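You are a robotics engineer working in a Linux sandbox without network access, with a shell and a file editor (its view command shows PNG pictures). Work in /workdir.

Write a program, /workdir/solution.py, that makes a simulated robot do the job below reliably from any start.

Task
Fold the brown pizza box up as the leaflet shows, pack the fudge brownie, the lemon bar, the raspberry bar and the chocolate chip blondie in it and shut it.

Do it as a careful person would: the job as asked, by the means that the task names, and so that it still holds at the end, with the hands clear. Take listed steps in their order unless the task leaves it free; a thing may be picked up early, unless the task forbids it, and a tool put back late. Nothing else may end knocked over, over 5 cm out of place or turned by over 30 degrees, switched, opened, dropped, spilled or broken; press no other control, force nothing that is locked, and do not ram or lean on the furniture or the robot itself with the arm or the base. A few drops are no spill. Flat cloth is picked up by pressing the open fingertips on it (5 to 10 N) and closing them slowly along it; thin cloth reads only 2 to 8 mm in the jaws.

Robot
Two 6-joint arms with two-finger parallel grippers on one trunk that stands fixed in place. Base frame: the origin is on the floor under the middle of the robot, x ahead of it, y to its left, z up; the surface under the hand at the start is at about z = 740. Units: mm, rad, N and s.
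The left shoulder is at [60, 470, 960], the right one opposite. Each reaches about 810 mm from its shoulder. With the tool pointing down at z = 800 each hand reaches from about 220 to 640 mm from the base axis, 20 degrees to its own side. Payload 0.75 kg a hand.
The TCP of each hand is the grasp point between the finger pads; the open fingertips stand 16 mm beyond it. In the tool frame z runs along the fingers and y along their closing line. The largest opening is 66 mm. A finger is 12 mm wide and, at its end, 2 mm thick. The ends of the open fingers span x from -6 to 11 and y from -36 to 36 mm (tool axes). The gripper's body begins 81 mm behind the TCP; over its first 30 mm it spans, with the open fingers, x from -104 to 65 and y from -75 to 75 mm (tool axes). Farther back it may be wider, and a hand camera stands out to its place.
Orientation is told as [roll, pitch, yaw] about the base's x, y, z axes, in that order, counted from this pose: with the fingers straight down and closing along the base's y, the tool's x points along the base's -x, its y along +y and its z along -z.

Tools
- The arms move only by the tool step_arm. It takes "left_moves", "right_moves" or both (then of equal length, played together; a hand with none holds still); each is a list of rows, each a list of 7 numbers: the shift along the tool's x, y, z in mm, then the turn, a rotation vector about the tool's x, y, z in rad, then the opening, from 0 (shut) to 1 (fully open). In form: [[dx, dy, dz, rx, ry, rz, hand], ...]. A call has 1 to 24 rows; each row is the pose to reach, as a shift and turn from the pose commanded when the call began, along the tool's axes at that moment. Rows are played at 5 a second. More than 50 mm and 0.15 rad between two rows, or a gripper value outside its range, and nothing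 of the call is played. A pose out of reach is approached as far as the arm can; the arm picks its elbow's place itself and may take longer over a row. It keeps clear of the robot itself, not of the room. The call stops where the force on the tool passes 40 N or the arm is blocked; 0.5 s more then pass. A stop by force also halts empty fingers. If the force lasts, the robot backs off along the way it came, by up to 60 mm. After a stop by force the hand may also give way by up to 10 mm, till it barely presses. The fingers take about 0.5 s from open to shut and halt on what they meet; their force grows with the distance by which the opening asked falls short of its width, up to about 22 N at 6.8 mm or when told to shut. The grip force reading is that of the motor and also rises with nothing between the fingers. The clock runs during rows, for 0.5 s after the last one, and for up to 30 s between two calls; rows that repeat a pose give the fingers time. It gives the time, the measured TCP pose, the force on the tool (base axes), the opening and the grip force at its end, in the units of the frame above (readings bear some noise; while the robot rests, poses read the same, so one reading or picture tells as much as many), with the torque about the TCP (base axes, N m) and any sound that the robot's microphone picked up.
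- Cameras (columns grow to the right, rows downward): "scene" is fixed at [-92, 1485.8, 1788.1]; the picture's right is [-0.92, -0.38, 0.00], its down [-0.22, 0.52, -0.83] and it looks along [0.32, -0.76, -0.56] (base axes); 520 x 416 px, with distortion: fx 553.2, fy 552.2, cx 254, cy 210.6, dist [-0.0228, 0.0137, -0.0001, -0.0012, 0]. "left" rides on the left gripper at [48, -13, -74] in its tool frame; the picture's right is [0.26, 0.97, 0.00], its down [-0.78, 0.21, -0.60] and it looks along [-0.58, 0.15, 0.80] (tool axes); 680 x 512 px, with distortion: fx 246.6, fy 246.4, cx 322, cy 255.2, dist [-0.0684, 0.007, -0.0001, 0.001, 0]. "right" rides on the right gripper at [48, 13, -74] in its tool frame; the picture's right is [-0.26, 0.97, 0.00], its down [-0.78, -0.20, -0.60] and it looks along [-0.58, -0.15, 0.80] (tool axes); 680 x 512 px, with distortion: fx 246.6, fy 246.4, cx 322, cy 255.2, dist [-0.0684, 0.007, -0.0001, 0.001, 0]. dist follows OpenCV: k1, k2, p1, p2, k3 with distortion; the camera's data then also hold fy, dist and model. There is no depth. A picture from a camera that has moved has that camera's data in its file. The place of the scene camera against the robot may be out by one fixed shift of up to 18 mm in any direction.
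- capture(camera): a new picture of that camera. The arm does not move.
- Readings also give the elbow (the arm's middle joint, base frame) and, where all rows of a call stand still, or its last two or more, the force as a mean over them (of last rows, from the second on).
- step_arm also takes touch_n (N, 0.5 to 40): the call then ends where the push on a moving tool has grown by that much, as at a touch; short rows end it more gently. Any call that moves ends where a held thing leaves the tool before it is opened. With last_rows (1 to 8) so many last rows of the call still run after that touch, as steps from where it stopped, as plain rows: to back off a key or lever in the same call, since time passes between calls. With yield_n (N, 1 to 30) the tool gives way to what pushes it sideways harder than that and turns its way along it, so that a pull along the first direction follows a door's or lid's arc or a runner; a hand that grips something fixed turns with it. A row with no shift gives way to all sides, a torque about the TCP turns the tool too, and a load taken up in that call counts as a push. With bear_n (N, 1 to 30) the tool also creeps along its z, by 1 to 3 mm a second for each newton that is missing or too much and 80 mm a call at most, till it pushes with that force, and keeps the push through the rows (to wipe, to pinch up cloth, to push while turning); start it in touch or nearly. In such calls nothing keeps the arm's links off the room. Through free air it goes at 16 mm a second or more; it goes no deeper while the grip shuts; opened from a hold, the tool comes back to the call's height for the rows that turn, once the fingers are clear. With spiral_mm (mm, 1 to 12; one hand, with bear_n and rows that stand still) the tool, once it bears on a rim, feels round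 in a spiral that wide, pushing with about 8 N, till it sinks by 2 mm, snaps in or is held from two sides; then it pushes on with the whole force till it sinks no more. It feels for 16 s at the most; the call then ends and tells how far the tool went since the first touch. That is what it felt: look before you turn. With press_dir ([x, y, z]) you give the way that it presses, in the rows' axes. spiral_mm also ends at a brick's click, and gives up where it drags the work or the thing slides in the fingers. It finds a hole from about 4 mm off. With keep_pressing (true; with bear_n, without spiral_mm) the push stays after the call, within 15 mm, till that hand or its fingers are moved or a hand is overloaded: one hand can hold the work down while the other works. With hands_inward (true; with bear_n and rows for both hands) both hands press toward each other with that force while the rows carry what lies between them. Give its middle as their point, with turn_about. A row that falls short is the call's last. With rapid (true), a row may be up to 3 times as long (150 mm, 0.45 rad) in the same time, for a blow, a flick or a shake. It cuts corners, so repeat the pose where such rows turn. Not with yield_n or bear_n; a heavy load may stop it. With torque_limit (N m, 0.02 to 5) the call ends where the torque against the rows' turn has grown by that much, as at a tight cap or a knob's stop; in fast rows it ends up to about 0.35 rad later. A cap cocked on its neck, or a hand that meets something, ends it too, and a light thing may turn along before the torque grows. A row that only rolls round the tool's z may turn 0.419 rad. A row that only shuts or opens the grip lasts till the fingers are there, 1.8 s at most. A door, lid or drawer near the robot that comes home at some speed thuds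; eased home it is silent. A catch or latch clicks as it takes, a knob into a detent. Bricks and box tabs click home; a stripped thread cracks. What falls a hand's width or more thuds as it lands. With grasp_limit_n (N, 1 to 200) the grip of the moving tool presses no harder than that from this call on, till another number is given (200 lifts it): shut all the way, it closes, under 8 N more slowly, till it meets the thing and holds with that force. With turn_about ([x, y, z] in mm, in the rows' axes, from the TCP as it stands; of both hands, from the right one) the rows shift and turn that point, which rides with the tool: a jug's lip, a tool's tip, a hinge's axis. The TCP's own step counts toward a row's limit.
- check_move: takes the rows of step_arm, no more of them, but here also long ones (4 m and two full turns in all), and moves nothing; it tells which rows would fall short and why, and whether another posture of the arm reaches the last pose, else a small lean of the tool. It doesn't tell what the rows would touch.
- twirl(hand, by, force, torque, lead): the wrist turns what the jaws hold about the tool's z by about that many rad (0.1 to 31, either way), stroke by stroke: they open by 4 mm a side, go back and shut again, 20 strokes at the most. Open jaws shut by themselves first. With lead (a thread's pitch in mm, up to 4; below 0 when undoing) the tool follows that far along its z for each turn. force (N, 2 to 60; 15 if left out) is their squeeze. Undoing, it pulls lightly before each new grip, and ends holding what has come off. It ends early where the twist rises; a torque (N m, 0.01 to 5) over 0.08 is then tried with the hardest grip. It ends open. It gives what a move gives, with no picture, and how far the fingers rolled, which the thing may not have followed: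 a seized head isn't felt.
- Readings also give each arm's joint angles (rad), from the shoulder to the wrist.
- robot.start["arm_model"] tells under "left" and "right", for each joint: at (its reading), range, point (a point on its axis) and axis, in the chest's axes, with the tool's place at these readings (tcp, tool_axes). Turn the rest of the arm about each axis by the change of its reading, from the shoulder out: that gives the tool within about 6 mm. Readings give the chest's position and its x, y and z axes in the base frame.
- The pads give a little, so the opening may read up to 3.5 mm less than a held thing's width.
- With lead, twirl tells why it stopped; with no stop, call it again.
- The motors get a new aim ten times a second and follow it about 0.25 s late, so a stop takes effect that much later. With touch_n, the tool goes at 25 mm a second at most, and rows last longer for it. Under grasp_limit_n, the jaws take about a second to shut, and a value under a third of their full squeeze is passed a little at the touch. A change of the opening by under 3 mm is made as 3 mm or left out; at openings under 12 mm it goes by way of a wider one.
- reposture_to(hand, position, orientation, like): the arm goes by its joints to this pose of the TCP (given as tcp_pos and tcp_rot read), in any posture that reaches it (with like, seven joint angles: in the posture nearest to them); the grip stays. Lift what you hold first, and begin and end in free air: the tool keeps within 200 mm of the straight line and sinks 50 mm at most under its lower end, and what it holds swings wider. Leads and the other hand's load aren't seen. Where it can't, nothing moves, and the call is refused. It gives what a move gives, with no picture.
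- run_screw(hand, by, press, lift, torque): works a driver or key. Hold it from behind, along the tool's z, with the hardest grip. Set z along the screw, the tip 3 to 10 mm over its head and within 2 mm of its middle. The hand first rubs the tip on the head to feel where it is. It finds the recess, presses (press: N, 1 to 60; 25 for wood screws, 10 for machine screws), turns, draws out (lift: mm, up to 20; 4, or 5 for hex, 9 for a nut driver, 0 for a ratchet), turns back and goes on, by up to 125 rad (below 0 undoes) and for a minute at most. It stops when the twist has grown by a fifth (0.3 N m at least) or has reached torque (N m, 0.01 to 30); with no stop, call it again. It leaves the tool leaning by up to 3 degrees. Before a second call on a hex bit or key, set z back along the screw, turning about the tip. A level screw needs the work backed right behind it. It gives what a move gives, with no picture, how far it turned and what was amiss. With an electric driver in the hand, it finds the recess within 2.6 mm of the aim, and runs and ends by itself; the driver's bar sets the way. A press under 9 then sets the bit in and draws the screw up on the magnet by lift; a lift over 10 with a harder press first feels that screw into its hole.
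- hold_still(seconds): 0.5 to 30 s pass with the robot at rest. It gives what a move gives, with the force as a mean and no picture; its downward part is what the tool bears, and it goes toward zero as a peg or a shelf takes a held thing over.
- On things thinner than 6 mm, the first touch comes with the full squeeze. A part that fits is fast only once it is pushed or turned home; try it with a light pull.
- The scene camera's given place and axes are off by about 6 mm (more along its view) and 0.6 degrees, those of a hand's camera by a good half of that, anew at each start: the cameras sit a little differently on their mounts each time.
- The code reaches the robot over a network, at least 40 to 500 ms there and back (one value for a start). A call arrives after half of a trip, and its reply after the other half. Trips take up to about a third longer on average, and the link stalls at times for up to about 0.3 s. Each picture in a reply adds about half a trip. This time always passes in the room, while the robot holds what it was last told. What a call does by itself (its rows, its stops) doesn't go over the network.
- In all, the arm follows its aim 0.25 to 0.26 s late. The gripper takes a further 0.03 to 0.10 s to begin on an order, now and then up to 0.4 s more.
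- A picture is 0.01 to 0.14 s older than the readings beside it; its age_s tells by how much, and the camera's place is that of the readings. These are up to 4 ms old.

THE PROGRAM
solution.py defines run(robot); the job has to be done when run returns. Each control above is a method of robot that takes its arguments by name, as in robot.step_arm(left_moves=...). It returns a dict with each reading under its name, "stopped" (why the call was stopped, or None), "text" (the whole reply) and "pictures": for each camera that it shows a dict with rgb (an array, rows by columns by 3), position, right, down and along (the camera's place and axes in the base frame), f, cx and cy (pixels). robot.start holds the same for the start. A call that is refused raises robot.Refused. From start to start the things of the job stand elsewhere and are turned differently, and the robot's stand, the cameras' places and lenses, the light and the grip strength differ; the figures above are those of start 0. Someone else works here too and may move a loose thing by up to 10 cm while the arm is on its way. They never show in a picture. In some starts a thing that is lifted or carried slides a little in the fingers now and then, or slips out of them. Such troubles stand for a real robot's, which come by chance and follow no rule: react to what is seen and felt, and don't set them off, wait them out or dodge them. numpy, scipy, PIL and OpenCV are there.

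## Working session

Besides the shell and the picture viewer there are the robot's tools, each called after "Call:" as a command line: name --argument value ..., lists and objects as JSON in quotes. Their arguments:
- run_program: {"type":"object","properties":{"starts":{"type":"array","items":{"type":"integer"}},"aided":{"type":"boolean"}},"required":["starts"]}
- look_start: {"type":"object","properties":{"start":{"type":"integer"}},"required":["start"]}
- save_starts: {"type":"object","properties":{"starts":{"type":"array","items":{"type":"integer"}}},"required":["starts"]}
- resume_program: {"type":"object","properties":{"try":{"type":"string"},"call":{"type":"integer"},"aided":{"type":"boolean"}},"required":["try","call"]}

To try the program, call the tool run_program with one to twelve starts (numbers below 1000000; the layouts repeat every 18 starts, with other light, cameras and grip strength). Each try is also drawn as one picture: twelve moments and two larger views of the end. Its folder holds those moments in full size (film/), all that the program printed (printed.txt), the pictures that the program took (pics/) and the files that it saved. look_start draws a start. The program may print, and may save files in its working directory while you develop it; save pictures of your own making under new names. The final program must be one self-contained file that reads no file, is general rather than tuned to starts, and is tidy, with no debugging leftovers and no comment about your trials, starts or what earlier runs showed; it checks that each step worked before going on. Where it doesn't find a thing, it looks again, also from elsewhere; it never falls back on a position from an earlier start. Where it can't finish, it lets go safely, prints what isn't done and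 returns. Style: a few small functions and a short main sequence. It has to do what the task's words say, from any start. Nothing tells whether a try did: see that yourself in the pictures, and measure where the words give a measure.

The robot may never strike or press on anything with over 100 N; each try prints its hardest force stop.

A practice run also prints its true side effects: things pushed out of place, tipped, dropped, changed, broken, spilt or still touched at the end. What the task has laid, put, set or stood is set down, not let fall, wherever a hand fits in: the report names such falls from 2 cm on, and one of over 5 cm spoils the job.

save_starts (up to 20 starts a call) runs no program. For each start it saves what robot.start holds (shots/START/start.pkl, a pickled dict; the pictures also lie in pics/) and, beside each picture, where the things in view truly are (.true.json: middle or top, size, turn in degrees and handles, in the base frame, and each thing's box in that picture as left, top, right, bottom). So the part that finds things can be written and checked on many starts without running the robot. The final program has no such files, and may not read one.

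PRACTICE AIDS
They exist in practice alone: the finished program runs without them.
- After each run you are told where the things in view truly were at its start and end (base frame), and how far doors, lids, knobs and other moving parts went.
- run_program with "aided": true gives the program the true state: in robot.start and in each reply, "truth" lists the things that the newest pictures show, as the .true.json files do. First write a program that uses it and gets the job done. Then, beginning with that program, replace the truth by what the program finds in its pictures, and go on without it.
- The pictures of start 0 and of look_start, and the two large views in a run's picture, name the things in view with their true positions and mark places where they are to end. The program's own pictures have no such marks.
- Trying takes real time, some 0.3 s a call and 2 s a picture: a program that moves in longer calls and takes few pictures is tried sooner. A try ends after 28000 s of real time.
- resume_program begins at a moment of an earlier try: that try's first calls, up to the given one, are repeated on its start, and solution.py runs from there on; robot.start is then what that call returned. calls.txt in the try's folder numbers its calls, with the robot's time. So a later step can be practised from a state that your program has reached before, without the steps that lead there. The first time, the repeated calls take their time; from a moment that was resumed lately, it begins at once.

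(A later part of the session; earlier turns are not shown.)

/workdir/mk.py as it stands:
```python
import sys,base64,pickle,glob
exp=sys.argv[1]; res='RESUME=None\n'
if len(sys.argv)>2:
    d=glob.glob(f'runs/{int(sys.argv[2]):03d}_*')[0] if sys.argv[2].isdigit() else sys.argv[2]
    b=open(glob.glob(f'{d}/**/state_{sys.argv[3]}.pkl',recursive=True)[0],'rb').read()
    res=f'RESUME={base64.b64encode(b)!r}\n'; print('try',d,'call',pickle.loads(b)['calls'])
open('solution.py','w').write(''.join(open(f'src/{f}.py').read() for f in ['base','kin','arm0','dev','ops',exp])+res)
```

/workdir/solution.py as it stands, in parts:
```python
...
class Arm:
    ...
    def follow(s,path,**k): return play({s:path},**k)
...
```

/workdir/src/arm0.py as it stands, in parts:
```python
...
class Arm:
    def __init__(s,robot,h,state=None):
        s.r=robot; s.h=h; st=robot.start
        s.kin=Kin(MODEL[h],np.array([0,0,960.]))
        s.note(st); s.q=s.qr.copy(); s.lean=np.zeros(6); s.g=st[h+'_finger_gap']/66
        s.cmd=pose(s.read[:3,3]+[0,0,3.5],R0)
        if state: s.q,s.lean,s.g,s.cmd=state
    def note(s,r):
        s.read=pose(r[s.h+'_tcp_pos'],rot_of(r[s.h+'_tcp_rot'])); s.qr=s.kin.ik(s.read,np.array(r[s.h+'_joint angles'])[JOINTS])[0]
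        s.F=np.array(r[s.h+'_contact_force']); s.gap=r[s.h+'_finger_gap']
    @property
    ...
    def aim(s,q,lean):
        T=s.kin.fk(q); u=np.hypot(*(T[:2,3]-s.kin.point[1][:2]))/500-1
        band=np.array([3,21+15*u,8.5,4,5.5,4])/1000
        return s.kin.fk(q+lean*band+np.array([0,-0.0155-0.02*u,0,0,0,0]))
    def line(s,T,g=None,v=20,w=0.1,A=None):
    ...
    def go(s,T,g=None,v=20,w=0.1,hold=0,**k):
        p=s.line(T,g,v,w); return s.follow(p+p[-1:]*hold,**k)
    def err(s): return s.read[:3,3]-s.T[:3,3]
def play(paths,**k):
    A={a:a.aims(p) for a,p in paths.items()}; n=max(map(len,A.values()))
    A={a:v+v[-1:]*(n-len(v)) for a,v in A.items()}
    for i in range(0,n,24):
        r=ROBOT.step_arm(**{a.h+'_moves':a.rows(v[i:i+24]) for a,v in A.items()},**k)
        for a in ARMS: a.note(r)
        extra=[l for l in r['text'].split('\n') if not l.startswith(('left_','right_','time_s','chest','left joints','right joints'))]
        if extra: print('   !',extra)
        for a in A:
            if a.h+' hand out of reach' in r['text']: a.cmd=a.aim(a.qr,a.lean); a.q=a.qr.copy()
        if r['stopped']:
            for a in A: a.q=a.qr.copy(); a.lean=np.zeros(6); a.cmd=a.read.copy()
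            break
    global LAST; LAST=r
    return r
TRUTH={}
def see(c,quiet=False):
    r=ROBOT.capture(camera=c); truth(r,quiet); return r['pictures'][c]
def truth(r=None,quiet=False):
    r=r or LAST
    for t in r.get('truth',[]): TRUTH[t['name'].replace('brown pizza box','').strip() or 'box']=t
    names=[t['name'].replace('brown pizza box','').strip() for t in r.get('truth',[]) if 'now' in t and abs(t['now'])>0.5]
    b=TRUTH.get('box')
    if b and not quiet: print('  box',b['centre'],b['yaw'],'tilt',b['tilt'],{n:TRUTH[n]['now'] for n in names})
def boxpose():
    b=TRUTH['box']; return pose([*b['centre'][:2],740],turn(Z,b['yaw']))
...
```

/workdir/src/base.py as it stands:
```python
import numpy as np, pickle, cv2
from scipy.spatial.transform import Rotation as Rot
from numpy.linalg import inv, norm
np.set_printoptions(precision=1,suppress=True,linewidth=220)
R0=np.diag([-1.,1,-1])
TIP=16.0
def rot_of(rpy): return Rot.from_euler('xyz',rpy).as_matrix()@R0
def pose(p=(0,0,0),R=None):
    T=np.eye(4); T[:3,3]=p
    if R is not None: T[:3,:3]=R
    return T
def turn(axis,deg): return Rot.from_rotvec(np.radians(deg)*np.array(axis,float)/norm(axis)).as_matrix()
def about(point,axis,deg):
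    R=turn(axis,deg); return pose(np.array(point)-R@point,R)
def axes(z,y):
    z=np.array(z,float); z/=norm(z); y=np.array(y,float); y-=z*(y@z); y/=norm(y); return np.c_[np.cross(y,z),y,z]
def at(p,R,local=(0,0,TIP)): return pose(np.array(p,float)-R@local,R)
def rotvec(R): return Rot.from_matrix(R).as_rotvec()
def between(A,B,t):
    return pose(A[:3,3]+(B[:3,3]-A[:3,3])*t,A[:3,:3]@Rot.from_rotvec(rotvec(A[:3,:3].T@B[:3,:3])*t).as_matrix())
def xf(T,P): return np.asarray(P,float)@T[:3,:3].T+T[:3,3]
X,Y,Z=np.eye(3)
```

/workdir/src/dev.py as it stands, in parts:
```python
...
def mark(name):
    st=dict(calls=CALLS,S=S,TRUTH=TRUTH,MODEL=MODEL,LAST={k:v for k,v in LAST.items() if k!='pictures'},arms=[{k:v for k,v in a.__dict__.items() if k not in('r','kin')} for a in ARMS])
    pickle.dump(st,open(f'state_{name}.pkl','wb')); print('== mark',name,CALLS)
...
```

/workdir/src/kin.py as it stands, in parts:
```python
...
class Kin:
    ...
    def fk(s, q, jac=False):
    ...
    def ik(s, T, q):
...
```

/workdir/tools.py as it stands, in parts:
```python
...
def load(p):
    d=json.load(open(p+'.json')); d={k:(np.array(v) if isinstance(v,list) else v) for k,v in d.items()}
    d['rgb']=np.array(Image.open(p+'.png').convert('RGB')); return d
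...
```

```bash
cd /workdir; sed -i "s/'chest','left joints','right joints'/'chest','left joints','right joints','stops so far'/" src/arm0.py; python - <<'E'
import pickle,numpy as np,glob
np.set_printoptions(precision=2,suppress=True,linewidth=200)
D=pickle.load(open(glob.glob('runs/011_start0/**/k.pkl',recursive=True)[0],'rb'))
for d in D: print(np.round((d[1]-d[2])*1000).astype(int),-d[4],np.round((d[3]-d[2])*1000).astype(int))
E
```

```text
[  3  13 -21   1 -12   7] [-0.08 -1.16 -2.06  0.   -1.41  0.03] [0 0 1 1 1 0]
[  1   6   5   1 -14   6] [0.02 0.64 0.63 0.06 0.22 0.06] [-1 -1  2  1 -2  2]
[  2  17   4  -7 -28  13] [-0.08  4.86 -0.74 -0.05 -2.8   0.12] [ 1 -1  0 -1 -2  0]
[ -6 -15   2   1 -19  -4] [-0.8   3.39  0.98 -0.28 -0.7   0.05] [-1  1 -1  0  1  0]
[  2  33 -13  -3 -24   6] [ 0.25  5.86 -2.32  0.07 -4.38  0.1 ] [ 1  1  0  0 -1  2]
[ 4 13 -5  3  1  0] [ 0.68  1.3  -0.33  0.18 -0.78  0.  ] [0 1 0 0 0 2]
[ -2  -9  10   0 -28   7] [-0.12  0.81  0.92 -0.    0.37  0.03] [ 1  1 -1 -1  1  1]
[ -1  19 -12  -4  12   5] [-0.    1.95  0.26 -0.01 -0.54  0.04] [-1  1 -1 -1 -1 -1]
[  2 -10  10   1  -4   1] [0.49 4.68 3.93 0.18 1.35 0.  ] [ 0  1  0 -1 -1 -1]
[ -5 -14 -11   7   0  -8] [-0.49 -0.97 -1.42 -0.12 -0.75  0.  ] [ 0  0 -1  1  2 -1]
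[  2 -45   0  -4  -7   0] [ 0.51 -1.05 -0.68  0.14 -0.05  0.  ] [1 0 2 0 0 0]
[  1   4 -17 -12  -8   8] [-0.2  -0.29 -1.22 -0.07 -0.76  0.03] [ 0  0  0 -2 -1  1]
[ -1   6  -5 -17 -13  11] [ 0.03  0.04 -0.6   0.01 -0.4   0.02] [-1  0 -1  3  0 -2]
[0 0 0 0 0 0] [-0.25  0.07  0.12 -0.06  0.07 -0.03] [ 0  0  1 -2 -1  2]
[  7  34  10 -21 -20  23] [ 0.64  6.5   0.46  0.11 -0.88  0.01] [-1 -1  1  7  1 -8]
[ 1 24 -7 -6  3 10] [-0.32  2.92 -0.73 -0.03 -0.87  0.02] [0 0 0 0 2 1]
[ -5 -16   9 -37   0  37] [-1.83  1.35  1.93 -0.23  0.87 -0.02] [ 1  1  0 -2  0  4]
[  3  34  -9 -20  -4  18] [-0.44  5.36 -1.38 -0.07 -1.77  0.03] [ 1  0 -2 -3  1  3]
[  4  38  -2 -14 -19  16] [ 0.05  7.58 -0.84  0.02 -1.96  0.06] [ 0  0  1  1 -2  0]
[ -1 -12  16  -7   9  10] [-0.3   2.68  3.22  0.1   1.45 -0.02] [-1  0 -1  3  1 -4]
[ -6 -23  11 -10  -5   2] [-1.44  0.79  1.71 -0.15  0.88 -0.05] [ 1  0  1 -2 -2  1]
[  2 -28 -11 -11   4  11] [ 0.01 -1.3  -1.12 -0.07 -0.33 -0.03] [ 1  0  0 -2  0  1]
[ 3  9 -6  1  3 -1] [ 0.19 -0.85 -1.87  0.05 -1.66 -0.01] [-1 -2  3  1 -1 -1]
[ 4 12  5 -1 -7  1] [-0.29  1.26  0.85 -0.08  0.18  0.02] [-1 -1  4  1 -3 -1]
[ -3 -18  21  -3 -30  -7] [-0.61  4.08  1.67 -0.22 -0.45 -0.07] [ 0  0  1  0 -1 -2]
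[-1 20 -6  2  2 -2] [ 0.02  1.6  -0.91  0.09 -1.8   0.02] [-1  1  0  1  1  0]
[  9 -26  24  -5  -9   9] [ 0.5   3.56  3.92  0.2   2.09 -0.03] [-1  0  0  1  0  0]
[ 2 31 -2  1 -5  0] [-0.26  5.33 -0.01  0.03 -2.94 -0.06] [-1  0  1  2  1  0]
[  9 -20  27  -6 -15   1] [ 0.19  4.5   3.68  0.15  1.5  -0.01] [ 0  0 -1  0  2  2]
[  1  21 -15   0   9   2] [-0.13  0.28 -1.3  -0.05 -1.56 -0.01] [-1 -1  1  1  1 -1]
[ -2  23 -12  -4   9   9] [-0.54  1.48 -0.6  -0.14 -1.49  0.  ] [ 0  0  2 -1 -1  0]
[ -2 -19   7   2 -12  -5] [-0.26  3.02  1.2  -0.15 -0.36 -0.06] [-1  0 -3 -1  2 -1]
[  4 -36 -13  -4   5   1] [ 0.3  -1.77 -1.02  0.04 -0.08 -0.01] [ 0 -1  0 -1  0 -1]
[  3  13 -15  22  -3  -8] [-0.3  -0.23 -1.54  0.19 -1.    0.05] [-1  1  0  2  1 -2]
[  4   9  -7  27  -7 -11] [ 0.06  0.59 -0.42  0.06 -0.41 -0.  ] [-1 -1  0  0  1  0]
[  0  27 -12  20  -2 -15] [-0.96  4.2  -1.   -0.09 -1.63 -0.06] [ 0  0  0 -2  1  1]
[  9  28  -3  38  -7 -24] [ 0.93  5.74 -0.66  0.13 -1.46 -0.05] [ 1  1  0  1  0 -1]
[  6  47 -14  23 -11 -18] [ 0.05  8.08 -2.17  0.09 -3.08 -0.13] [ 0  0  0 -2  0  2]
[  6  -8  13  23   4 -12] [ 0.4   2.9   3.7  -0.37  1.19  0.02] [ 0 -1  1  0  0  0]
[  2  33 -13  14   6  -6] [-0.75  6.31  0.19 -0.22 -1.36 -0.05] [ 0 -1  0  1  0  0]
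[  0  38   7  13  -7 -20] [-0.53 10.67  3.38 -0.75 -0.77 -0.15] [-1  0  0  1  0  0]
[  9 -21  15  34  -8 -21] [ 0.11  2.46  1.6  -0.09  0.26  0.05] [ 0  0  0 -2 -1  0]
[  1  31   0  17  10 -10] [-1.56  5.96  2.91 -0.59 -0.11  0.05] [ 0  0  0 -1 -2  1]
[  5 -30 -18  15  12  -4] [-0.05 -1.11 -0.75  0.09 -0.1  -0.  ] [-1  0 -1 -1  2  2]
```

```bash
cd /workdir; python - <<'E'
s=open('src/arm0.py').read()
s=s.replace("s.lean=np.zeros(6); s.g=st","s.lean=np.zeros(6); s.load=None; s.g=st")
s=s.replace("""        T=s.kin.fk(q); u=""","""        T,J=s.kin.fk(q,True); dq=0
        if s.load is not None:
            F=np.array(s.load[0],float); dq=J.T@np.r_[F,np.cross(T[:3,:3]@s.load[1],F)]/1000/np.array([200,250,150,40,40,40.])
        u=""").replace("return s.kin.fk(q+lean*band","return s.kin.fk(q+dq+lean*band")
s=s.replace("s.gap=r[","s.M=np.array(r[s.h+'_moment']); s.gap=r[")
open('src/arm0.py','w').write(s)
E
cat > src/ops.py <<'E'
def st(tag='',a=None):
    a=a or L; truth(quiet=True); b=TRUTH['box']
    print(f'{tag:9s} e',a.err(),'F',a.F.round(),'M',(a.M*100).round().astype(int),'gap',a.gap,'box',np.array(b['centre']),b['yaw'],b['tilt'],' '.join(f"{''.join(w[0] for w in n.split())}={t['now']:.0f}" for n,t in TRUTH.items() if 'now' in t and abs(t['now'])>0.5))
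def pinch(A,B,edge,out,press=20,lim=8,lean=0,top=36,flip=1,w=0.12,gap=50):
    out=np.array(out,float); ax=np.cross(out,Z); Rv=axes(-Z,out*flip)
    O=lambda d,z,a: B@at(np.array(edge)+out*d+Z*z,turn(ax,a)@turn(out,lean)@Rv,(0,33*flip,TIP))
    A.go(O(10,50,-7),g=1,grasp_limit_n=200); A.go(O(10,15,-7)); A.go(O(10,-1,-7),v=8)
    A.go(O(-4,-1,-7),v=4)
    A.go(O(-4,0,-2.3),w=0.03); A.load=(-press*Z,(0,-20*flip,TIP)); A.go(A.T,hold=1); st('pressed',A)
    A.go(A.T,g=gap/66,hold=4,grasp_limit_n=lim); st('closed',A)
    A.load=(-press*Z,(0,-33*flip,TIP))
    T=A.T; c=xf(T,[0,-flip*A.gap/2,TIP])
    A.go(about(c,B[:3,:3]@ax,top)@T,w=w); st('tilt',A)
    A.go(A.T,g=1,hold=2,grasp_limit_n=200); A.load=None
    A.go(pose([0,0,40])@A.T); st('free',A)
E
cat > src/e2.py <<'E'
def main():
    see('left')
    pinch(L,boxpose(),[-144.3,0,0],-X,20,8); see('left'); mark('p1')
    pinch(L,boxpose(),[144.3,0,0],X,20,10,flip=-1); see('left')
    pinch(L,boxpose(),[130.8,255,0],X,20,12,flip=-1); see('left')
    pinch(L,boxpose(),[-130.8,255,0],-X,20,8); see('left')
E
python mk.py e2
```

```text
(no output)
```

Call:
run_program --starts '[0]' --aided true

```text
start 0: the program crashed; ended at 40 s after 19 calls; force stops 0; side effects: bake box is still touched; bake box right side is still touched; picture: runs/012_start0/film.png
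truly, at the start (base frame, mm): brown pizza box middle [458.0, 199.0, 741.0], turned 17.0 degrees; fudge brownie middle [595.0, -283.0, 754.0], turned 74.0 degrees; brown pizza box inside top [457.0, 201.0, 743.0], turned 17.0 degrees; lemon bar middle [619.0, -213.0, 754.0], turned 72.0 degrees; raspberry bar middle [491.0, -247.0, 754.0], turned 70.0 degrees; chocolate chip blondie middle [515.0, -177.0, 754.0], turned 68.0 degrees; brown pizza box left front ear middle [380.0, 48.0, 741.0], turned to -0.0 degrees (shut 90.0, open 0.0); brown pizza box left side middle [345.0, 165.0, 741.0], turned to 0.0 degrees (shut 90.0, open 0.0); brown pizza box front wall middle [493.0, 81.0, 741.0], turned to -0.0 degrees (shut 90.0, open 0.0); brown pizza box left back ear middle [309.0, 282.0, 741.0], turned to 0.0 degrees (shut 90.0, open 0.0); brown pizza box wall top middle [502.0, 52.0, 741.0], turned to -0.0 degrees (shut 90.0, open 0.0); brown pizza box inner wall middle [510.0, 24.0, 741.0], turned to -0.0 degrees (shut 90.0, open 0.0); air vent middle [360.0, -395.0, 751.0], turned -90.0 degrees; bottle collar middle [450.0, -395.0, 752.0], turned -90.0 degrees; small baking sheet middle [555.0, -230.0, 746.0], turned 71.0 degrees; brown pizza box back wall middle [422.0, 317.0, 741.0], turned to -0.0 degrees (shut 90.0, open 0.0)
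truly, at the end (base frame, mm): brown pizza box middle [454.0, 200.0, 741.0], turned 16.0 degrees; fudge brownie middle [595.0, -283.0, 754.0], turned 74.0 degrees; brown pizza box inside top [454.0, 202.0, 743.0], turned 16.0 degrees; lemon bar middle [619.0, -213.0, 754.0], turned 72.0 degrees; raspberry bar middle [491.0, -247.0, 754.0], turned 70.0 degrees; chocolate chip blondie middle [515.0, -177.0, 754.0], turned 68.0 degrees; brown pizza box right side middle [568.0, 233.0, 742.0], turned to 0.3 degrees (shut 90.0, open 0.0); brown pizza box right back ear middle [534.0, 351.0, 742.0], turned to 0.0 degrees (shut 90.0, open 0.0); brown pizza box right front ear middle [601.0, 115.0, 742.0], turned to 0.0 degrees (shut 90.0, open 0.0); brown pizza box back wall middle [420.0, 319.0, 742.0], turned to 0.0 degrees (shut 90.0, open 0.0); brown pizza box front wall middle [488.0, 82.0, 742.0], turned to 0.0 degrees (shut 90.0, open 0.0); brown pizza box wall top middle [496.0, 53.0, 742.0], turned to -0.0 degrees (shut 90.0, open 0.0); box leaflet middle [746.0, 147.0, 873.0], turned -92.0 degrees; brown pizza box inner wall middle [505.0, 25.0, 742.0], turned to -0.0 degrees (shut 90.0, open 0.0); brown pizza box left side middle [341.0, 168.0, 742.0], turned to 0.4 degrees (shut 90.0, open 0.0); brown pizza box right lid wing middle [490.0, 466.0, 742.0], turned to 0.0 degrees (shut 90.0, open 0.0)
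truly, parts that move: brown pizza box left front ear turns from 90 (shut) to 0 (open) degrees: -0 at the start, -0 to -0 on the way, 0 at the end; brown pizza box left side turns from 90 (shut) to 0 (open) degrees: 0 at the start, 0 to 0.4 on the way, 0.4 at the end; brown pizza box front wall turns from 90 (shut) to 0 (open) degrees: -0 at the start, -0 to -0 on the way, 0 at the end; brown pizza box left back ear turns from 90 (shut) to 0 (open) degrees: 0 at the start, 0 to 0 on the way, 0 at the end; brown pizza box wall top turns from 90 (shut) to 0 (open) degrees: -0 at the start, -0 to -0 on the way, -0 at the end; brown pizza box inner wall turns from 90 (shut) to 0 (open) degrees: -0 at the start, -0 to -0 on the way, -0 at the end; brown pizza box back wall turns from 90 (shut) to 0 (open) degrees: -0 at the start, -0 to -0 on the way, 0 at the end; brown pizza box right side turns from 90 (shut) to 0 (open) degrees: 0 at the start, 0 to 0.3 on the way, 0.3 at the end
  box [458.0, 199.0, 741.0] 17.0 tilt 0 {}
  box [458.0, 199.0, 741.0] 17.0 tilt 0 {}
pressed   e [-0.8  1.5 -0.4] F [ 3. -3. 22.] M [ 14 -84   2] gap 66.0 box [461. 201. 741.] 17.0 0 
closed    e [-0.9  1.8 -0.4] F [ 4. -4. 22.] M [ 19 -82  -9] gap 65.5 box [461. 201. 741.] 17.0 0 
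tilt      e [ 3.   3.4 -3.8] F [ 0.  2. 19.] M [ -1 -43 -11] gap 48.5 box [459. 201. 741.] 17.0 0 
   ! ["left hand out of reach, approached as far as the arm can: row 1 (row 1: the arm can't take that pose from this posture; short by 0.0 mm and 0.052 rad)"]
free      e [-0.9  1.7 -2. ] F [ 2. -2. -2.] M [ -1 -12   3] gap 66.0 box [462. 202. 742.] 17.0 0 
  box [462.0, 202.0, 742.0] 17.0 tilt 0 {}
== mark p1 12
pressed   e [-4.5  1.7  0.6] F [ 7. -2. 14.] M [-12  57   3] gap 65.9 box [454. 200. 741.] 16.0 0 
closed    e [-4.9  1.6  0.8] F [ 4. -2. 12.] M [-13  26  12] gap 65.5 box [454. 200. 741.] 16.0 0 
Traceback (most recent call last):
  File "solution.py", line 143, in run
    main()
    ~~~~^^
  File "solution.py", line 162, in main
    pinch(L,boxpose(),[144.3,0,0],X,20,10,flip=-1); see('left')
    ~~~~~^^^^^^^^^^^^^^^^^^^^^^^^^^^^^^^^^^^^^^^^^
  File "solution.py", line 156, in pinch
    A.go(about(c,B[:3,:3]@ax,top)@T,w=w); st('tilt',A)
    ~~~~^^^^^^^^^^^^^^^^^^^^^^^^^^^^^^^^
  File "solution.py", line 89, in go
    p=s.line(T,g,v,w); return s.follow(p+p[-1:]*hold,**k)
                              ~~~~~~~~^^^^^^^^^^^^^^^^^^^
  File "solution.py", line 87, in follow
    def follow(s,path,**k): return play({s:path},**k)
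                                   ~~~~^^^^^^^^^^^^^^
  File "solution.py", line 92, in play
    A={a:a.aims(p) for a,p in paths.items()}; n=max(map(len,A.values()))
         ~~~~~~^^^
  File "solution.py", line 79, in aims
    if e>0.5: raise RuntimeError(f'{s.h} unreachable {T[:3,3]} {e} {q}')
              ^^^^^^^^^^^^^^^^^^^^^^^^^^^^^^^^^^^^^^^^^^^^^^^^^^^^^^^^^^
RuntimeError: left unreachable [550.9 229.2 774.1] 13.540307716557578 [ 0.6  0.7  1.5 -0.8  0.6  3.1]
```

```bash
cd /workdir
python - <<'E'
s=open('/workdir/src/ops.py').read()
s=s[:s.index('def pinch')]+'''def pinch(A,B,edge,out,press=20,lim=8,lean=0,top=36,w=0.08,gap=50,pre=8,drag=12,a0=-2.3):
    out=np.array(out,float); ax=np.cross(out,Z); Rv=axes(-Z,out)
    flip=1 if (B[:3,:3]@Rv[:,0])@(A.kin.point[1]-xf(B,edge))>0 else -1; Rv=axes(-Z,out*flip)
    O=lambda d,z,a: B@at(np.array(edge)+out*d+Z*z,turn(ax,a)@turn(out,lean)@Rv,(0,33*flip,TIP))
    A.go(O(10,50,-7),g=1,grasp_limit_n=200); A.go(O(10,15,-7)); A.go(O(10,-1,-7),v=8)
    A.go(O(-4,-1,-7),v=4)
    A.go(O(-4,0,a0),w=0.03); A.load=(-press*Z,(0,-10*flip,TIP)); A.go(A.T,hold=1); st('pressed',A)
    A.go(O(-4-pre,0,a0),g=gap/66,v=2,hold=1,grasp_limit_n=lim); st('closed',A)
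    A.load=(-press*Z,(0,-33*flip,TIP))
    T=A.T; c=xf(T,[0,-flip*A.gap/2,TIP]); n=int(np.radians(top)/w)+1
    A.follow([(pose(-B[:3,:3]@out*drag*i/n)@about(c,B[:3,:3]@ax,top*i/n)@T,A.g) for i in range(1,n+1)]); st('tilt',A)
    A.load=None; A.go(pose([0,0,15])@A.T,g=1,hold=2,grasp_limit_n=200); 
    A.go(pose([0,0,40])@A.T); st('free',A)
'''
open('/workdir/src/ops.py','w').write(s)
E
cat > src/e2.py <<'E'
def main():
    see('left'); print(L.kin.range.T)
    pinch(L,boxpose(),[-144.3,0,0],-X,20,8); see('left'); mark('p1')
    pinch(L,boxpose(),[144.3,0,0],X,20,10); see('left')
    pinch(L,boxpose(),[130.8,255,0],X,20,12); see('left')
    pinch(L,boxpose(),[-130.8,255,0],-X,20,6); see('left')
E
python mk.py e2
```

```text
(no output)
```

Call:
run_program --starts '[0]' --aided true

```text
start 0: the program ran to its end; ended at 67 s after 46 calls; force stops 1, the hardest at 46 N; side effects: none; picture: runs/013_start0/film.png
truly, at the start (base frame, mm): brown pizza box middle [458.0, 199.0, 741.0], turned 17.0 degrees; fudge brownie middle [595.0, -283.0, 754.0], turned 74.0 degrees; brown pizza box inside top [457.0, 201.0, 743.0], turned 17.0 degrees; lemon bar middle [619.0, -213.0, 754.0], turned 72.0 degrees; raspberry bar middle [491.0, -247.0, 754.0], turned 70.0 degrees; chocolate chip blondie middle [515.0, -177.0, 754.0], turned 68.0 degrees; brown pizza box left front ear middle [380.0, 48.0, 741.0], turned to -0.0 degrees (shut 90.0, open 0.0); brown pizza box left side middle [345.0, 165.0, 741.0], turned to 0.0 degrees (shut 90.0, open 0.0); brown pizza box front wall middle [493.0, 81.0, 741.0], turned to -0.0 degrees (shut 90.0, open 0.0); brown pizza box left back ear middle [309.0, 282.0, 741.0], turned to 0.0 degrees (shut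 90.0, open 0.0); brown pizza box wall top middle [502.0, 52.0, 741.0], turned to -0.0 degrees (shut 90.0, open 0.0); brown pizza box inner wall middle [510.0, 24.0, 741.0], turned to -0.0 degrees (shut 90.0, open 0.0); air vent middle [360.0, -395.0, 751.0], turned -90.0 degrees; bottle collar middle [450.0, -395.0, 752.0], turned -90.0 degrees; small baking sheet middle [555.0, -230.0, 746.0], turned 71.0 degrees; brown pizza box back wall middle [422.0, 317.0, 741.0], turned to -0.0 degrees (shut 90.0, open 0.0)
truly, at the end (base frame, mm): brown pizza box middle [420.0, 193.0, 742.0], turned 19.0 degrees; fudge brownie middle [595.0, -283.0, 754.0], turned 74.0 degrees; brown pizza box inside top [420.0, 195.0, 743.0], turned 19.0 degrees; lemon bar middle [619.0, -213.0, 754.0], turned 72.0 degrees; raspberry bar middle [491.0, -247.0, 754.0], turned 70.0 degrees; chocolate chip blondie middle [515.0, -177.0, 754.0], turned 68.0 degrees; brown pizza box left lid wing middle [238.0, 388.0, 742.0], turned to 0.1 degrees (shut 90.0, open 0.0); brown pizza box lid middle [341.0, 421.0, 741.0], turned to 0.0 degrees (shut 90.0, open 0.0); brown pizza box lid flap middle [303.0, 528.0, 742.0], turned to 0.0 degrees (shut 90.0, open 0.0); brown pizza box left back ear middle [268.0, 270.0, 745.0], turned to 0.0 degrees (shut 90.0, open 0.0); brown pizza box back wall middle [379.0, 309.0, 742.0], turned to -0.0 degrees (shut 90.0, open 0.0); brown pizza box right lid wing middle [441.0, 460.0, 742.0], turned to 1.1 degrees (shut 90.0, open 0.0); baby shoe middle [316.0, 630.0, 761.0], turned -96.0 degrees; brown pizza box right back ear middle [491.0, 347.0, 742.0], turned to 0.1 degrees (shut 90.0, open 0.0); brown pizza box left side middle [309.0, 154.0, 745.0],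 turned to 6.9 degrees (shut 90.0, open 0.0); baby shoe middle [316.0, 720.0, 761.0], turned -84.0 degrees
truly, parts that move: brown pizza box left front ear turns from 90 (shut) to 0 (open) degrees: -0 at the start, -0 to -0 on the way, 0 at the end; brown pizza box left side turns from 90 (shut) to 0 (open) degrees: 0 at the start, 0 to 6.9 on the way, 6.9 at the end; brown pizza box front wall turns from 90 (shut) to 0 (open) degrees: -0 at the start, -0 to 0.1 on the way, 0.1 at the end; brown pizza box left back ear turns from 90 (shut) to 0 (open) degrees: 0 at the start, 0 to 0 on the way, 0 at the end; brown pizza box wall top turns from 90 (shut) to 0 (open) degrees: -0 at the start, -0 to -0 on the way, -0 at the end; brown pizza box inner wall turns from 90 (shut) to 0 (open) degrees: -0 at the start, -0 to -0 on the way, -0 at the end; brown pizza box back wall turns from 90 (shut) to 0 (open) degrees: -0 at the start, -0 to -0 on the way, -0 at the end; brown pizza box right side turns from 90 (shut) to 0 (open) degrees: 0 at the start, 0 to 0.2 on the way, 0.1 at the end
== mark p1 12
pressed   e [0.1 0.6 0.7] F [11. -5. 12.] M [-16  53   4] gap 65.5 box [463. 202. 741.] 17.0 0 ls=7
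closed    e [2.6 5.7 0.9] F [ 8. -2. 12.] M [-13  36   2] gap 58.4 box [455. 202. 741.] 17.0 0 ls=7
tilt      e [-2.3  9.3 -2.3] F [ 7. -2. 11.] M [10  9  8] gap 48.0 box [444. 202. 741.] 18.0 0 ls=7
free      e [ 1.8 -1.7  3.2] F [-1. -1. -2.] M [-8 -8 -7] gap 66.0 box [436. 199. 742.] 17.0 0 ls=7
  box [436.0, 199.0, 742.0] 17.0 tilt 0 {'left side': 6.9}
pressed   e [ 1.7 -1.7  0.7] F [ 8.  1. 13.] M [-13  43  11] gap 65.8 box [434. 198. 742.] 17.0 0 ls=7 rlw=1
closed    e [ 2.3 -0.5  1.1] F [ 9.  1. 13.] M [-5 39  4] gap 63.6 box [427. 196. 742.] 18.0 0 ls=7
   ! ["left hand out of reach, approached as far as the arm can: row 7 (row 7: the arm can't take that pose from this posture; short by 3.0 mm and 0.035 rad)"]
tilt      e [0. 0. 0.] F [5. 2. 7.] M [1 7 1] gap 48.0 box [423. 195. 742.] 19.0 0 ls=7 rlw=1
free      e [ 7.1 -2.5 11.7] F [-1.  1. -2.] M [-6 -5 -6] gap 66.0 box [420. 193. 742.] 19.0 0 ls=7 rlw=1
  box [420.0, 193.0, 742.0] 19.0 tilt 0 {'right lid wing': 1.1}
   ! ["left hand out of reach, approached as far as the arm can: row 1 (row 1: the arm would meet the robot's body; short by 20.0 mm and 0.017 rad)"]
   ! ["left hand out of reach, approached as far as the arm can: row 1 (row 1: the arm would meet the robot's body; short by 7.0 mm and 0.0 rad)"]
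   ! ["left hand out of reach, approached as far as the arm can: row 1 (row 1: the arm would meet the robot's body; short by 4.0 mm and 0.0 rad)"]
   ! ["left hand out of reach, approached as far as the arm can: row 1 (row 1: the arm would meet the robot's body; short by 11.0 mm and 0.035 rad)"]
   ! ["left hand out of reach, approached as far as the arm can: row 1 (row 1: the arm would meet the robot's body; short by 18.0 mm and 0.052 rad)"]
pressed   e [ 0. -0. -0.] F [ 2. -1. -0.] M [5 8 1] gap 66.0 box [420. 193. 742.] 19.0 0 ls=7 rlw=1
   ! ["left hand out of reach, approached as far as the arm can: row 2 (row 2: the arm would meet the robot's body; short by 4.0 mm and 0.0 rad)"]
closed    e [ 19.4   4.5 -52.2] F [-2. -0.  2.] M [ 3  8 -2] gap 51.3 box [420. 193. 742.] 19.0 0 ls=7 rlw=1
tilt      e [ 6.4 -2.4 -0.8] F [-3.  1. -0.] M [ 3 -9  0] gap 51.3 box [420. 193. 742.] 19.0 0 ls=7 rlw=1
free      e [ 8.1 -3.5  5.4] F [ 0.  0. -3.] M [-1 -8  2] gap 66.0 box [420. 193. 742.] 19.0 0 ls=7 rlw=1
  box [420.0, 193.0, 742.0] 19.0 tilt 0 {'right lid wing': 1.1, 'left side': 6.9}
```

```bash
cd /workdir; head -14 runs/013_start0/printed.txt | cut -c1-220
```

```text
  box [458.0, 199.0, 741.0] 17.0 tilt 0 {}
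  box [458.0, 199.0, 741.0] 17.0 tilt 0 {}
[[-3.1 -1.8  0.  -3.1 -1.8 -3.1]
 [ 3.1  1.2  3.1  3.1  2.2  3.1]]
pressed   e [-0.8  1.6 -0.6] F [ 2. -3. 27.] M [ 40 -92   0] gap 66.0 box [461. 201. 741.] 17.0 0 
closed    e [-8.1 -0.6 -0.1] F [-4. -3. 19.] M [ 11 -71   0] gap 65.5 box [461. 201. 741.] 17.0 0 ls=1
tilt      e [-11.   -3.2  -3.7] F [-13.   3.  25.] M [  9 -15  -3] gap 48.1 box [463. 201. 741.] 17.0 0 ls=7
   ! ['stopped in row 1 (left hand): the force on the tool passed its limit at 46 N (the readings are from after the stop); the commanded pose is now the measured one']
free      e [ 1.7  0.8 -2.4] F [ 2. -2. -2.] M [ -6 -10   4] gap 65.6 box [467. 202. 742.] 17.0 0 ls=7
  box [467.0, 202.0, 742.0] 17.0 tilt 0 {'left side': 6.9}
== mark p1 12
pressed   e [0.1 0.6 0.7] F [11. -5. 12.] M [-16  53   4] gap 65.5 box [463. 202. 741.] 17.0 0 ls=7
closed    e [2.6 5.7 0.9] F [ 8. -2. 12.] M [-13  36   2] gap 58.4 box [455. 202. 741.] 17.0 0 ls=7
tilt      e [-2.3  9.3 -2.3] F [ 7. -2. 11.] M [10  9  8] gap 48.0 box [444. 202. 741.] 18.0 0 ls=7
```

```bash
cd /workdir; cat >> src/ops.py <<'E'
def toward(A,p):
    d=A.kin.point[1]-p; d[2]=0; return d/norm(d)
def pin(A,B,p,tilt=30,press=20):
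    P=xf(B,p); d=toward(A,P); Rm=axes(-Z*np.cos(np.radians(tilt))-d*np.sin(np.radians(tilt)),np.cross(d,Z))
    A.go(at(P+Z*90,Rm),g=1,v=40,w=0.14); A.go(at(P+Z*15,Rm)); A.go(at(P,Rm),v=5); A.load=(-press*Z,(0,0,TIP)); A.go(A.T,hold=1); st('pin',A)
def unpin(A,up=90):
    A.load=None; A.go(pose([0,0,10])@A.T); A.go(pose([0,0,up])@A.T)
def side(A,B,sx,y,pre=6,tilt=5,lean=0,steps=(20,40,60,80,100,112)):
    out=sx*X; ax=np.cross(out,Z)
    Rm=turn(X,-lean)@turn(ax,-tilt)@axes(-Z,X)
    O=lambda d,z: B@at([sx*(91.4+d),y,z],Rm,(0,33*sx,TIP))
    A.go(O(63,80),g=1,v=40,w=0.14); A.go(O(63,15)); A.go(O(63,-1),v=8); A.go(O(53-pre,-1),v=4); st('edge',A)
    a0=0
    for a1 in steps:
        path=[]
        for a in np.radians(np.arange(a0+4,a1+1,4)):
            r=53-pre; z=min(r*np.sin(a),32); d=r*np.cos(a) if a<np.radians(50) else None
            if d is None:
                k=min(1,(np.degrees(a)-50)/30); d=(1-k)*r*np.cos(a)+k*(z/np.tan(a)+1.4); 
            if a>np.pi/2: z=32; d=z/np.tan(a)+1.4
            path.append((O(d,z),1))
        A.follow(path); st(f'a{a1}',A); a0=a1
    A.go(O(15,32),v=5); st('back',A); A.go(O(15,90)); st('free',A)
E
cat > src/e2.py <<'E'
def main():
    see('left'); B=boxpose()
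    pin(R,B,[0,-125,3])
    side(L,B,-1,-70); see('left'); mark('s1')
    ROBOT.hold_still(seconds=20); see('left')
    side(L,boxpose(),1,-70,lean=20); see('left'); mark('s2')
E
python mk.py e2
```

```text
(no output)
```

Call:
run_program --starts '[0]' --aided true

```text
start 0: the program crashed; ended at 5 s after 3 calls; force stops 0; side effects: none; picture: runs/014_start0/film.png
truly, at the start (base frame, mm): brown pizza box middle [458.0, 199.0, 741.0], turned 17.0 degrees; fudge brownie middle [595.0, -283.0, 754.0], turned 74.0 degrees; brown pizza box inside top [457.0, 201.0, 743.0], turned 17.0 degrees; lemon bar middle [619.0, -213.0, 754.0], turned 72.0 degrees; raspberry bar middle [491.0, -247.0, 754.0], turned 70.0 degrees; chocolate chip blondie middle [515.0, -177.0, 754.0], turned 68.0 degrees; brown pizza box left front ear middle [380.0, 48.0, 741.0], turned to -0.0 degrees (shut 90.0, open 0.0); brown pizza box left side middle [345.0, 165.0, 741.0], turned to 0.0 degrees (shut 90.0, open 0.0); brown pizza box front wall middle [493.0, 81.0, 741.0], turned to -0.0 degrees (shut 90.0, open 0.0); brown pizza box left back ear middle [309.0, 282.0, 741.0], turned to 0.0 degrees (shut 90.0, open 0.0); brown pizza box wall top middle [502.0, 52.0, 741.0], turned to -0.0 degrees (shut 90.0, open 0.0); brown pizza box inner wall middle [510.0, 24.0, 741.0], turned to -0.0 degrees (shut 90.0, open 0.0); air vent middle [360.0, -395.0, 751.0], turned -90.0 degrees; bottle collar middle [450.0, -395.0, 752.0], turned -90.0 degrees; small baking sheet middle [555.0, -230.0, 746.0], turned 71.0 degrees; brown pizza box back wall middle [422.0, 317.0, 741.0], turned to -0.0 degrees (shut 90.0, open 0.0)
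truly, at the end (base frame, mm): brown pizza box middle [458.0, 199.0, 742.0], turned 17.0 degrees; fudge brownie middle [595.0, -283.0, 754.0], turned 74.0 degrees; brown pizza box inside top [457.0, 201.0, 743.0], turned 17.0 degrees; lemon bar middle [619.0, -213.0, 754.0], turned 72.0 degrees; raspberry bar middle [491.0, -247.0, 754.0], turned 70.0 degrees; chocolate chip blondie middle [515.0, -177.0, 754.0], turned 68.0 degrees; brown pizza box front wall middle [493.0, 81.0, 741.0], turned to -0.0 degrees (shut 90.0, open 0.0); brown pizza box wall top middle [502.0, 53.0, 741.0], turned to 0.0 degrees (shut 90.0, open 0.0); brown pizza box inner wall middle [511.0, 24.0, 742.0], turned to 0.0 degrees (shut 90.0, open 0.0); brown pizza box left front ear middle [380.0, 48.0, 742.0], turned to 0.0 degrees (shut 90.0, open 0.0); brown pizza box right front ear middle [606.0, 116.0, 742.0], turned to 0.0 degrees (shut 90.0, open 0.0); brown pizza box left side middle [345.0, 165.0, 742.0], turned to 0.0 degrees (shut 90.0, open 0.0); brown pizza box right side middle [571.0, 233.0, 742.0], turned to -0.0 degrees (shut 90.0, open 0.0); brown pizza box back wall middle [422.0, 317.0, 741.0], turned to -0.0 degrees (shut 90.0, open 0.0); box leaflet middle [746.0, 147.0, 873.0], turned -92.0 degrees; brown pizza box left back ear middle [309.0, 282.0, 742.0], turned to 0.0 degrees (shut 90.0, open 0.0)
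truly, parts that move: brown pizza box left front ear turns from 90 (shut) to 0 (open) degrees: -0 at the start, -0 to -0 on the way, 0 at the end; brown pizza box left side turns from 90 (shut) to 0 (open) degrees: 0 at the start, 0 to 0 on the way, 0 at the end; brown pizza box front wall turns from 90 (shut) to 0 (open) degrees: -0 at the start, -0 to -0 on the way, -0 at the end; brown pizza box left back ear turns from 90 (shut) to 0 (open) degrees: 0 at the start, 0 to 0 on the way, 0 at the end; brown pizza box wall top turns from 90 (shut) to 0 (open) degrees: -0 at the start, -0 to -0 on the way, 0 at the end; brown pizza box inner wall turns from 90 (shut) to 0 (open) degrees: -0 at the start, -0 to -0 on the way, 0 at the end; brown pizza box back wall turns from 90 (shut) to 0 (open) degrees: -0 at the start, -0 to -0 on the way, -0 at the end; brown pizza box right front ear turns from 90 (shut) to 0 (open) degrees: -0 at the start, -0 to -0 on the way, 0 at the end
  box [458.0, 199.0, 741.0] 17.0 tilt 0 {}
  box [458.0, 199.0, 741.0] 17.0 tilt 0 {}
Traceback (most recent call last):
  File "solution.py", line 143, in run
    main()
    ~~~~^^
  File "solution.py", line 185, in main
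    pin(R,B,[0,-125,3])
    ~~~^^^^^^^^^^^^^^^^
  File "solution.py", line 164, in pin
    A.go(at(P+Z*90,Rm),g=1,v=40,w=0.14); A.go(at(P+Z*15,Rm)); A.go(at(P,Rm),v=5); A.load=(-press*Z,(0,0,TIP)); A.go(A.T,hold=1); st('pin',A)
                                                              ~~~~^^^^^^^^^^^^^^
  File "solution.py", line 89, in go
    p=s.line(T,g,v,w); return s.follow(p+p[-1:]*hold,**k)
                              ~~~~~~~~^^^^^^^^^^^^^^^^^^^
  File "solution.py", line 87, in follow
    def follow(s,path,**k): return play({s:path},**k)
                                   ~~~~^^^^^^^^^^^^^^
  File "solution.py", line 92, in play
    A={a:a.aims(p) for a,p in paths.items()}; n=max(map(len,A.values()))
         ~~~~~~^^^
  File "solution.py", line 79, in aims
    if e>0.5: raise RuntimeError(f'{s.h} unreachable {T[:3,3]} {e} {q}')
              ^^^^^^^^^^^^^^^^^^^^^^^^^^^^^^^^^^^^^^^^^^^^^^^^^^^^^^^^^^
RuntimeError: right unreachable [489.6  73.2 756.9] 2.4837025045353953 [ 0.9  1.2  0.6 -0.   0.8 -0. ]
```

```bash
cd /workdir; cat > off.py <<'E'
exec(open('/workdir/src/base.py').read()); exec(open('/workdir/src/kin.py').read())
ST=pickle.load(open('/workdir/shots/0/start.pkl','rb'))
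KIN={h:Kin(ST['arm_model'][h],np.array([0,0,960.])) for h in('left','right')}
E
python - <<'E'
exec(open('/workdir/off.py').read())
k=KIN['right']; np.set_printoptions(precision=3)
print(k.point,k.axis,k.at,k.range.T,sep='\n')
sh=k.point[1].copy(); sh[:2]=k.point[0][:2]
for z in(743,770,800,850):
  o=[]
  for tilt in (-30,-20,-10,0,10,20,30,35,40,45,55,70,90):
    Rm=axes(-Z*np.cos(np.radians(tilt))+X*np.sin(np.radians(tilt)),Y); q=np.array([0,0.3,1.2,0,1.2,0]); best=0
    for r in range(350,860,4):
        q,e=k.ik(at([sh[0]+r,sh[1],z],Rm),q)
        if e<0.3: best=r; qb=q
    o.append(f'{tilt}:{best}({qb[1]:.2f},{qb[2]:.2f},{qb[4]:.2f})')
  print(z,' '.join(o))
E
```

```text
[[  60.  -470.   912. ]
 [  60.  -470.   960. ]
 [ 117.1 -402.1 1252.7]
 [ 245.3 -249.4 1268.1]
 [ 309.5 -173.1 1275.8]
 [ 308.8 -173.8 1171. ]]
[[ 0.     0.     1.   ]
 [-0.766  0.643  0.   ]
 [-0.766  0.643  0.   ]
 [ 0.641  0.763  0.077]
 [-0.766  0.643  0.   ]
 [-0.007 -0.007 -1.   ]]
[0.872 0.098 1.396 0.001 1.657 0.871]
[[-3.054 -1.815  0.035 -3.054 -1.833 -3.054]
 [ 3.054  1.222  3.107  3.054  2.199  3.054]]
743 -30:482(1.20,0.64,1.82) -20:522(1.22,0.56,1.72) -10:558(1.20,0.56,1.55) 0:598(1.22,0.52,1.41) 10:634(1.21,0.54,1.21) 20:666(1.19,0.62,0.99) 30:698(1.21,0.64,0.77) 35:710(1.20,0.69,0.64) 40:722(1.21,0.71,0.52) 45:730(1.20,0.77,0.39) 55:742(1.21,0.86,0.11) 70:734(1.21,1.06,-0.35) 90:658(1.22,1.44,-1.08)
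770 -30:490(1.22,0.52,1.93) -20:526(1.22,0.47,1.80) -10:562(1.20,0.47,1.64) 0:598(1.18,0.50,1.46) 10:638(1.21,0.45,1.31) 20:674(1.22,0.46,1.11) 30:702(1.19,0.59,0.84) 35:718(1.20,0.58,0.74) 40:730(1.20,0.63,0.61) 45:742(1.22,0.64,0.50) 55:754(1.20,0.77,0.21) 70:754(1.21,0.95,-0.24) 90:702(1.22,1.26,-0.91)
800 -30:490(1.18,0.51,1.98) -20:526(1.18,0.44,1.87) -10:562(1.17,0.43,1.72) 0:602(1.22,0.32,1.60) 10:638(1.19,0.39,1.39) 20:674(1.19,0.43,1.18) 30:706(1.18,0.50,0.94) 35:722(1.19,0.51,0.83) 40:738(1.22,0.49,0.73) 45:746(1.19,0.60,0.57) 55:766(1.21,0.65,0.32) 70:774(1.22,0.81,-0.11) 90:734(1.22,1.12,-0.77)
850 -30:490(1.15,0.39,2.12) -20:522(1.13,0.39,1.98) -10:558(1.13,0.34,1.85) 0:594(1.11,0.37,1.66) 10:634(1.17,0.28,1.53) 20:670(1.13,0.37,1.29) 30:706(1.15,0.39,1.08) 35:722(1.15,0.42,0.96) 40:738(1.17,0.42,0.85) 45:754(1.21,0.39,0.76) 55:774(1.19,0.53,0.47) 70:790(1.20,0.68,0.05) 90:774(1.22,0.90,-0.55)
```

```bash
cd /workdir
sed -i 's/pin(R,B,\[0,-125,3\])/pin(R,B,[-25,-135,3],35)/' src/e2.py; python mk.py e2
```

```text
(no output)
```

Call:
run_program --starts '[0]' --aided true

```text
start 0: the program ran to its end; ended at 63 s after 33 calls; force stops 1, the hardest at 55 N; side effects: none; picture: runs/015_start0/film.png
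truly, at the start (base frame, mm): brown pizza box middle [458.0, 199.0, 741.0], turned 17.0 degrees; fudge brownie middle [595.0, -283.0, 754.0], turned 74.0 degrees; brown pizza box inside top [457.0, 201.0, 743.0], turned 17.0 degrees; lemon bar middle [619.0, -213.0, 754.0], turned 72.0 degrees; raspberry bar middle [491.0, -247.0, 754.0], turned 70.0 degrees; chocolate chip blondie middle [515.0, -177.0, 754.0], turned 68.0 degrees; brown pizza box left front ear middle [380.0, 48.0, 741.0], turned to -0.0 degrees (shut 90.0, open 0.0); brown pizza box left side middle [345.0, 165.0, 741.0], turned to 0.0 degrees (shut 90.0, open 0.0); brown pizza box front wall middle [493.0, 81.0, 741.0], turned to -0.0 degrees (shut 90.0, open 0.0); brown pizza box left back ear middle [309.0, 282.0, 741.0], turned to 0.0 degrees (shut 90.0, open 0.0); brown pizza box wall top middle [502.0, 52.0, 741.0], turned to -0.0 degrees (shut 90.0, open 0.0); brown pizza box inner wall middle [510.0, 24.0, 741.0], turned to -0.0 degrees (shut 90.0, open 0.0); air vent middle [360.0, -395.0, 751.0], turned -90.0 degrees; bottle collar middle [450.0, -395.0, 752.0], turned -90.0 degrees; small baking sheet middle [555.0, -230.0, 746.0], turned 71.0 degrees; brown pizza box back wall middle [422.0, 317.0, 741.0], turned to -0.0 degrees (shut 90.0, open 0.0)
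truly, at the end (base frame, mm): brown pizza box middle [454.0, 199.0, 742.0], turned 16.0 degrees; fudge brownie middle [595.0, -283.0, 754.0], turned 74.0 degrees; brown pizza box inside top [453.0, 200.0, 743.0], turned 16.0 degrees; lemon bar middle [619.0, -213.0, 754.0], turned 72.0 degrees; raspberry bar middle [491.0, -247.0, 754.0], turned 70.0 degrees; chocolate chip blondie middle [515.0, -177.0, 754.0], turned 68.0 degrees; brown pizza box wall top middle [496.0, 51.0, 742.0], turned to -0.0 degrees (shut 90.0, open 0.0); brown pizza box front wall middle [488.0, 80.0, 742.0], turned to 0.0 degrees (shut 90.0, open 0.0); brown pizza box inner wall middle [504.0, 23.0, 742.0], turned to 0.0 degrees (shut 90.0, open 0.0); brown pizza box left front ear middle [374.0, 48.0, 742.0], turned to 0.1 degrees (shut 90.0, open 0.0); brown pizza box right front ear middle [601.0, 113.0, 742.0], turned to 0.0 degrees (shut 90.0, open 0.0); brown pizza box right side middle [568.0, 231.0, 742.0], turned to -0.0 degrees (shut 90.0, open 0.0); brown pizza box left side middle [340.0, 166.0, 742.0], turned to 0.0 degrees (shut 90.0, open 0.0); box leaflet middle [746.0, 147.0, 873.0], turned -92.0 degrees; brown pizza box right back ear middle [534.0, 349.0, 742.0], turned to 0.0 degrees (shut 90.0, open 0.0); brown pizza box back wall middle [420.0, 317.0, 742.0], turned to -0.0 degrees (shut 90.0, open 0.0)
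truly, parts that move: brown pizza box left front ear turns from 90 (shut) to 0 (open) degrees: -0 at the start, -0 to 0.1 on the way, 0.1 at the end; brown pizza box left side turns from 90 (shut) to 0 (open) degrees: 0 at the start, 0 to 0 on the way, 0 at the end; brown pizza box front wall turns from 90 (shut) to 0 (open) degrees: -0 at the start, -0 to -0 on the way, 0 at the end; brown pizza box left back ear turns from 90 (shut) to 0 (open) degrees: 0 at the start, 0 to 0 on the way, 0 at the end; brown pizza box wall top turns from 90 (shut) to 0 (open) degrees: -0 at the start, -0 to 0.1 on the way, -0 at the end; brown pizza box inner wall turns from 90 (shut) to 0 (open) degrees: -0 at the start, -0.1 to -0 on the way, 0 at the end; brown pizza box back wall turns from 90 (shut) to 0 (open) degrees: -0 at the start, -0.1 to -0 on the way, -0 at the end; brown pizza box right front ear turns from 90 (shut) to 0 (open) degrees: -0 at the start, -0 to -0 on the way, 0 at the end
 (row 1: the arm would meet the other arm; short by 40.0 mm and 0.0 rad)', 'hardest press of base, trunk or arm so far: 32 N']
a112      e [-0. -0. -0.] F [ 0.  1. -1.] M [-14  -4  -2] gap 66.0 box [461. 200. 742.] 17.0 0 
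   ! ['left hand out of reach, approached as far as the arm can: row 1 (row 1: the arm would meet the other arm; short by 6.0 mm and 0.017 rad)', 'hardest press of base, trunk or arm so far: 32 N']
back      e [-0. -0. -0.] F [-1.  1. -0.] M [-14  -2   1] gap 66.0 box [461. 200. 742.] 17.0 0 
   ! ['hardest press of base, trunk or arm so far: 32 N', 'stopped in row 1 (left hand): the arm was blocked (hand on the other arm); the commanded pose is now the measured one']
free      e [-0. -0. -0.] F [2. 0. 1.] M [-3  6  2] gap 66.0 box [461. 200. 742.] 17.0 0 
  box [461.0, 200.0, 742.0] 17.0 tilt 0 {}
== mark s1 18
  box [461.0, 200.0, 742.0] 17.0 tilt 0 {}
   ! ['hardest press of base, trunk or arm so far: 32 N']
   ! ['hardest press of base, trunk or arm so far: 32 N']
   ! ['hardest press of base, trunk or arm so far: 32 N']
   ! ['hardest press of base, trunk or arm so far: 32 N']
edge      e [ 1.4 -3.6  4.7] F [ 8. -3. -1.] M [ 6  7 -5] gap 66.0 box [456. 199. 742.] 16.0 0 
   ! ['hardest press of base, trunk or arm so far: 32 N']
a20       e [ 0.2 -2.1  2.9] F [ 6. -3. -2.] M [-6 -9  2] gap 66.0 box [454. 199. 742.] 16.0 0 
   ! ['hardest press of base, trunk or arm so far: 32 N']
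a40       e [ 1.3 -2.1  3.1] F [ 7. -3. -2.] M [ 4  9 -8] gap 66.0 box [454. 199. 742.] 16.0 0 
   ! ['hardest press of base, trunk or arm so far: 32 N']
a60       e [-0.3 -2.7  3.9] F [ 7. -3. -2.] M [ 3 10 -7] gap 66.0 box [454. 199. 742.] 16.0 0 
   ! ['hardest press of base, trunk or arm so far: 32 N']
a80       e [-0.3 -2.4  3.3] F [ 6. -3. -1.] M [5 7 1] gap 66.0 box [454. 199. 742.] 16.0 0 
   ! ['hardest press of base, trunk or arm so far: 32 N']
a100      e [-0.3 -2.5  4. ] F [ 6. -2. -1.] M [ 5  7 -5] gap 66.0 box [454. 199. 742.] 16.0 0 
   ! ['hardest press of base, trunk or arm so far: 32 N']
a112      e [-0.5 -2.5  3.7] F [ 6. -3. -2.] M [ 3  6 -8] gap 66.0 box [454. 199. 742.] 16.0 0 
   ! ['hardest press of base, trunk or arm so far: 32 N']
back      e [-0.5 -1.9  2.9] F [-6.  3.  1.] M [-3 -8  5] gap 66.0 box [454. 199. 742.] 16.0 0 
   ! ['hardest press of base, trunk or arm so far: 32 N']
free      e [1.  0.1 1.8] F [-2.  1. -1.] M [ -5 -10   0] gap 66.0 box [454. 199. 742.] 16.0 0 
  box [454.0, 199.0, 742.0] 16.0 tilt 0 {}
== mark s2 33
```

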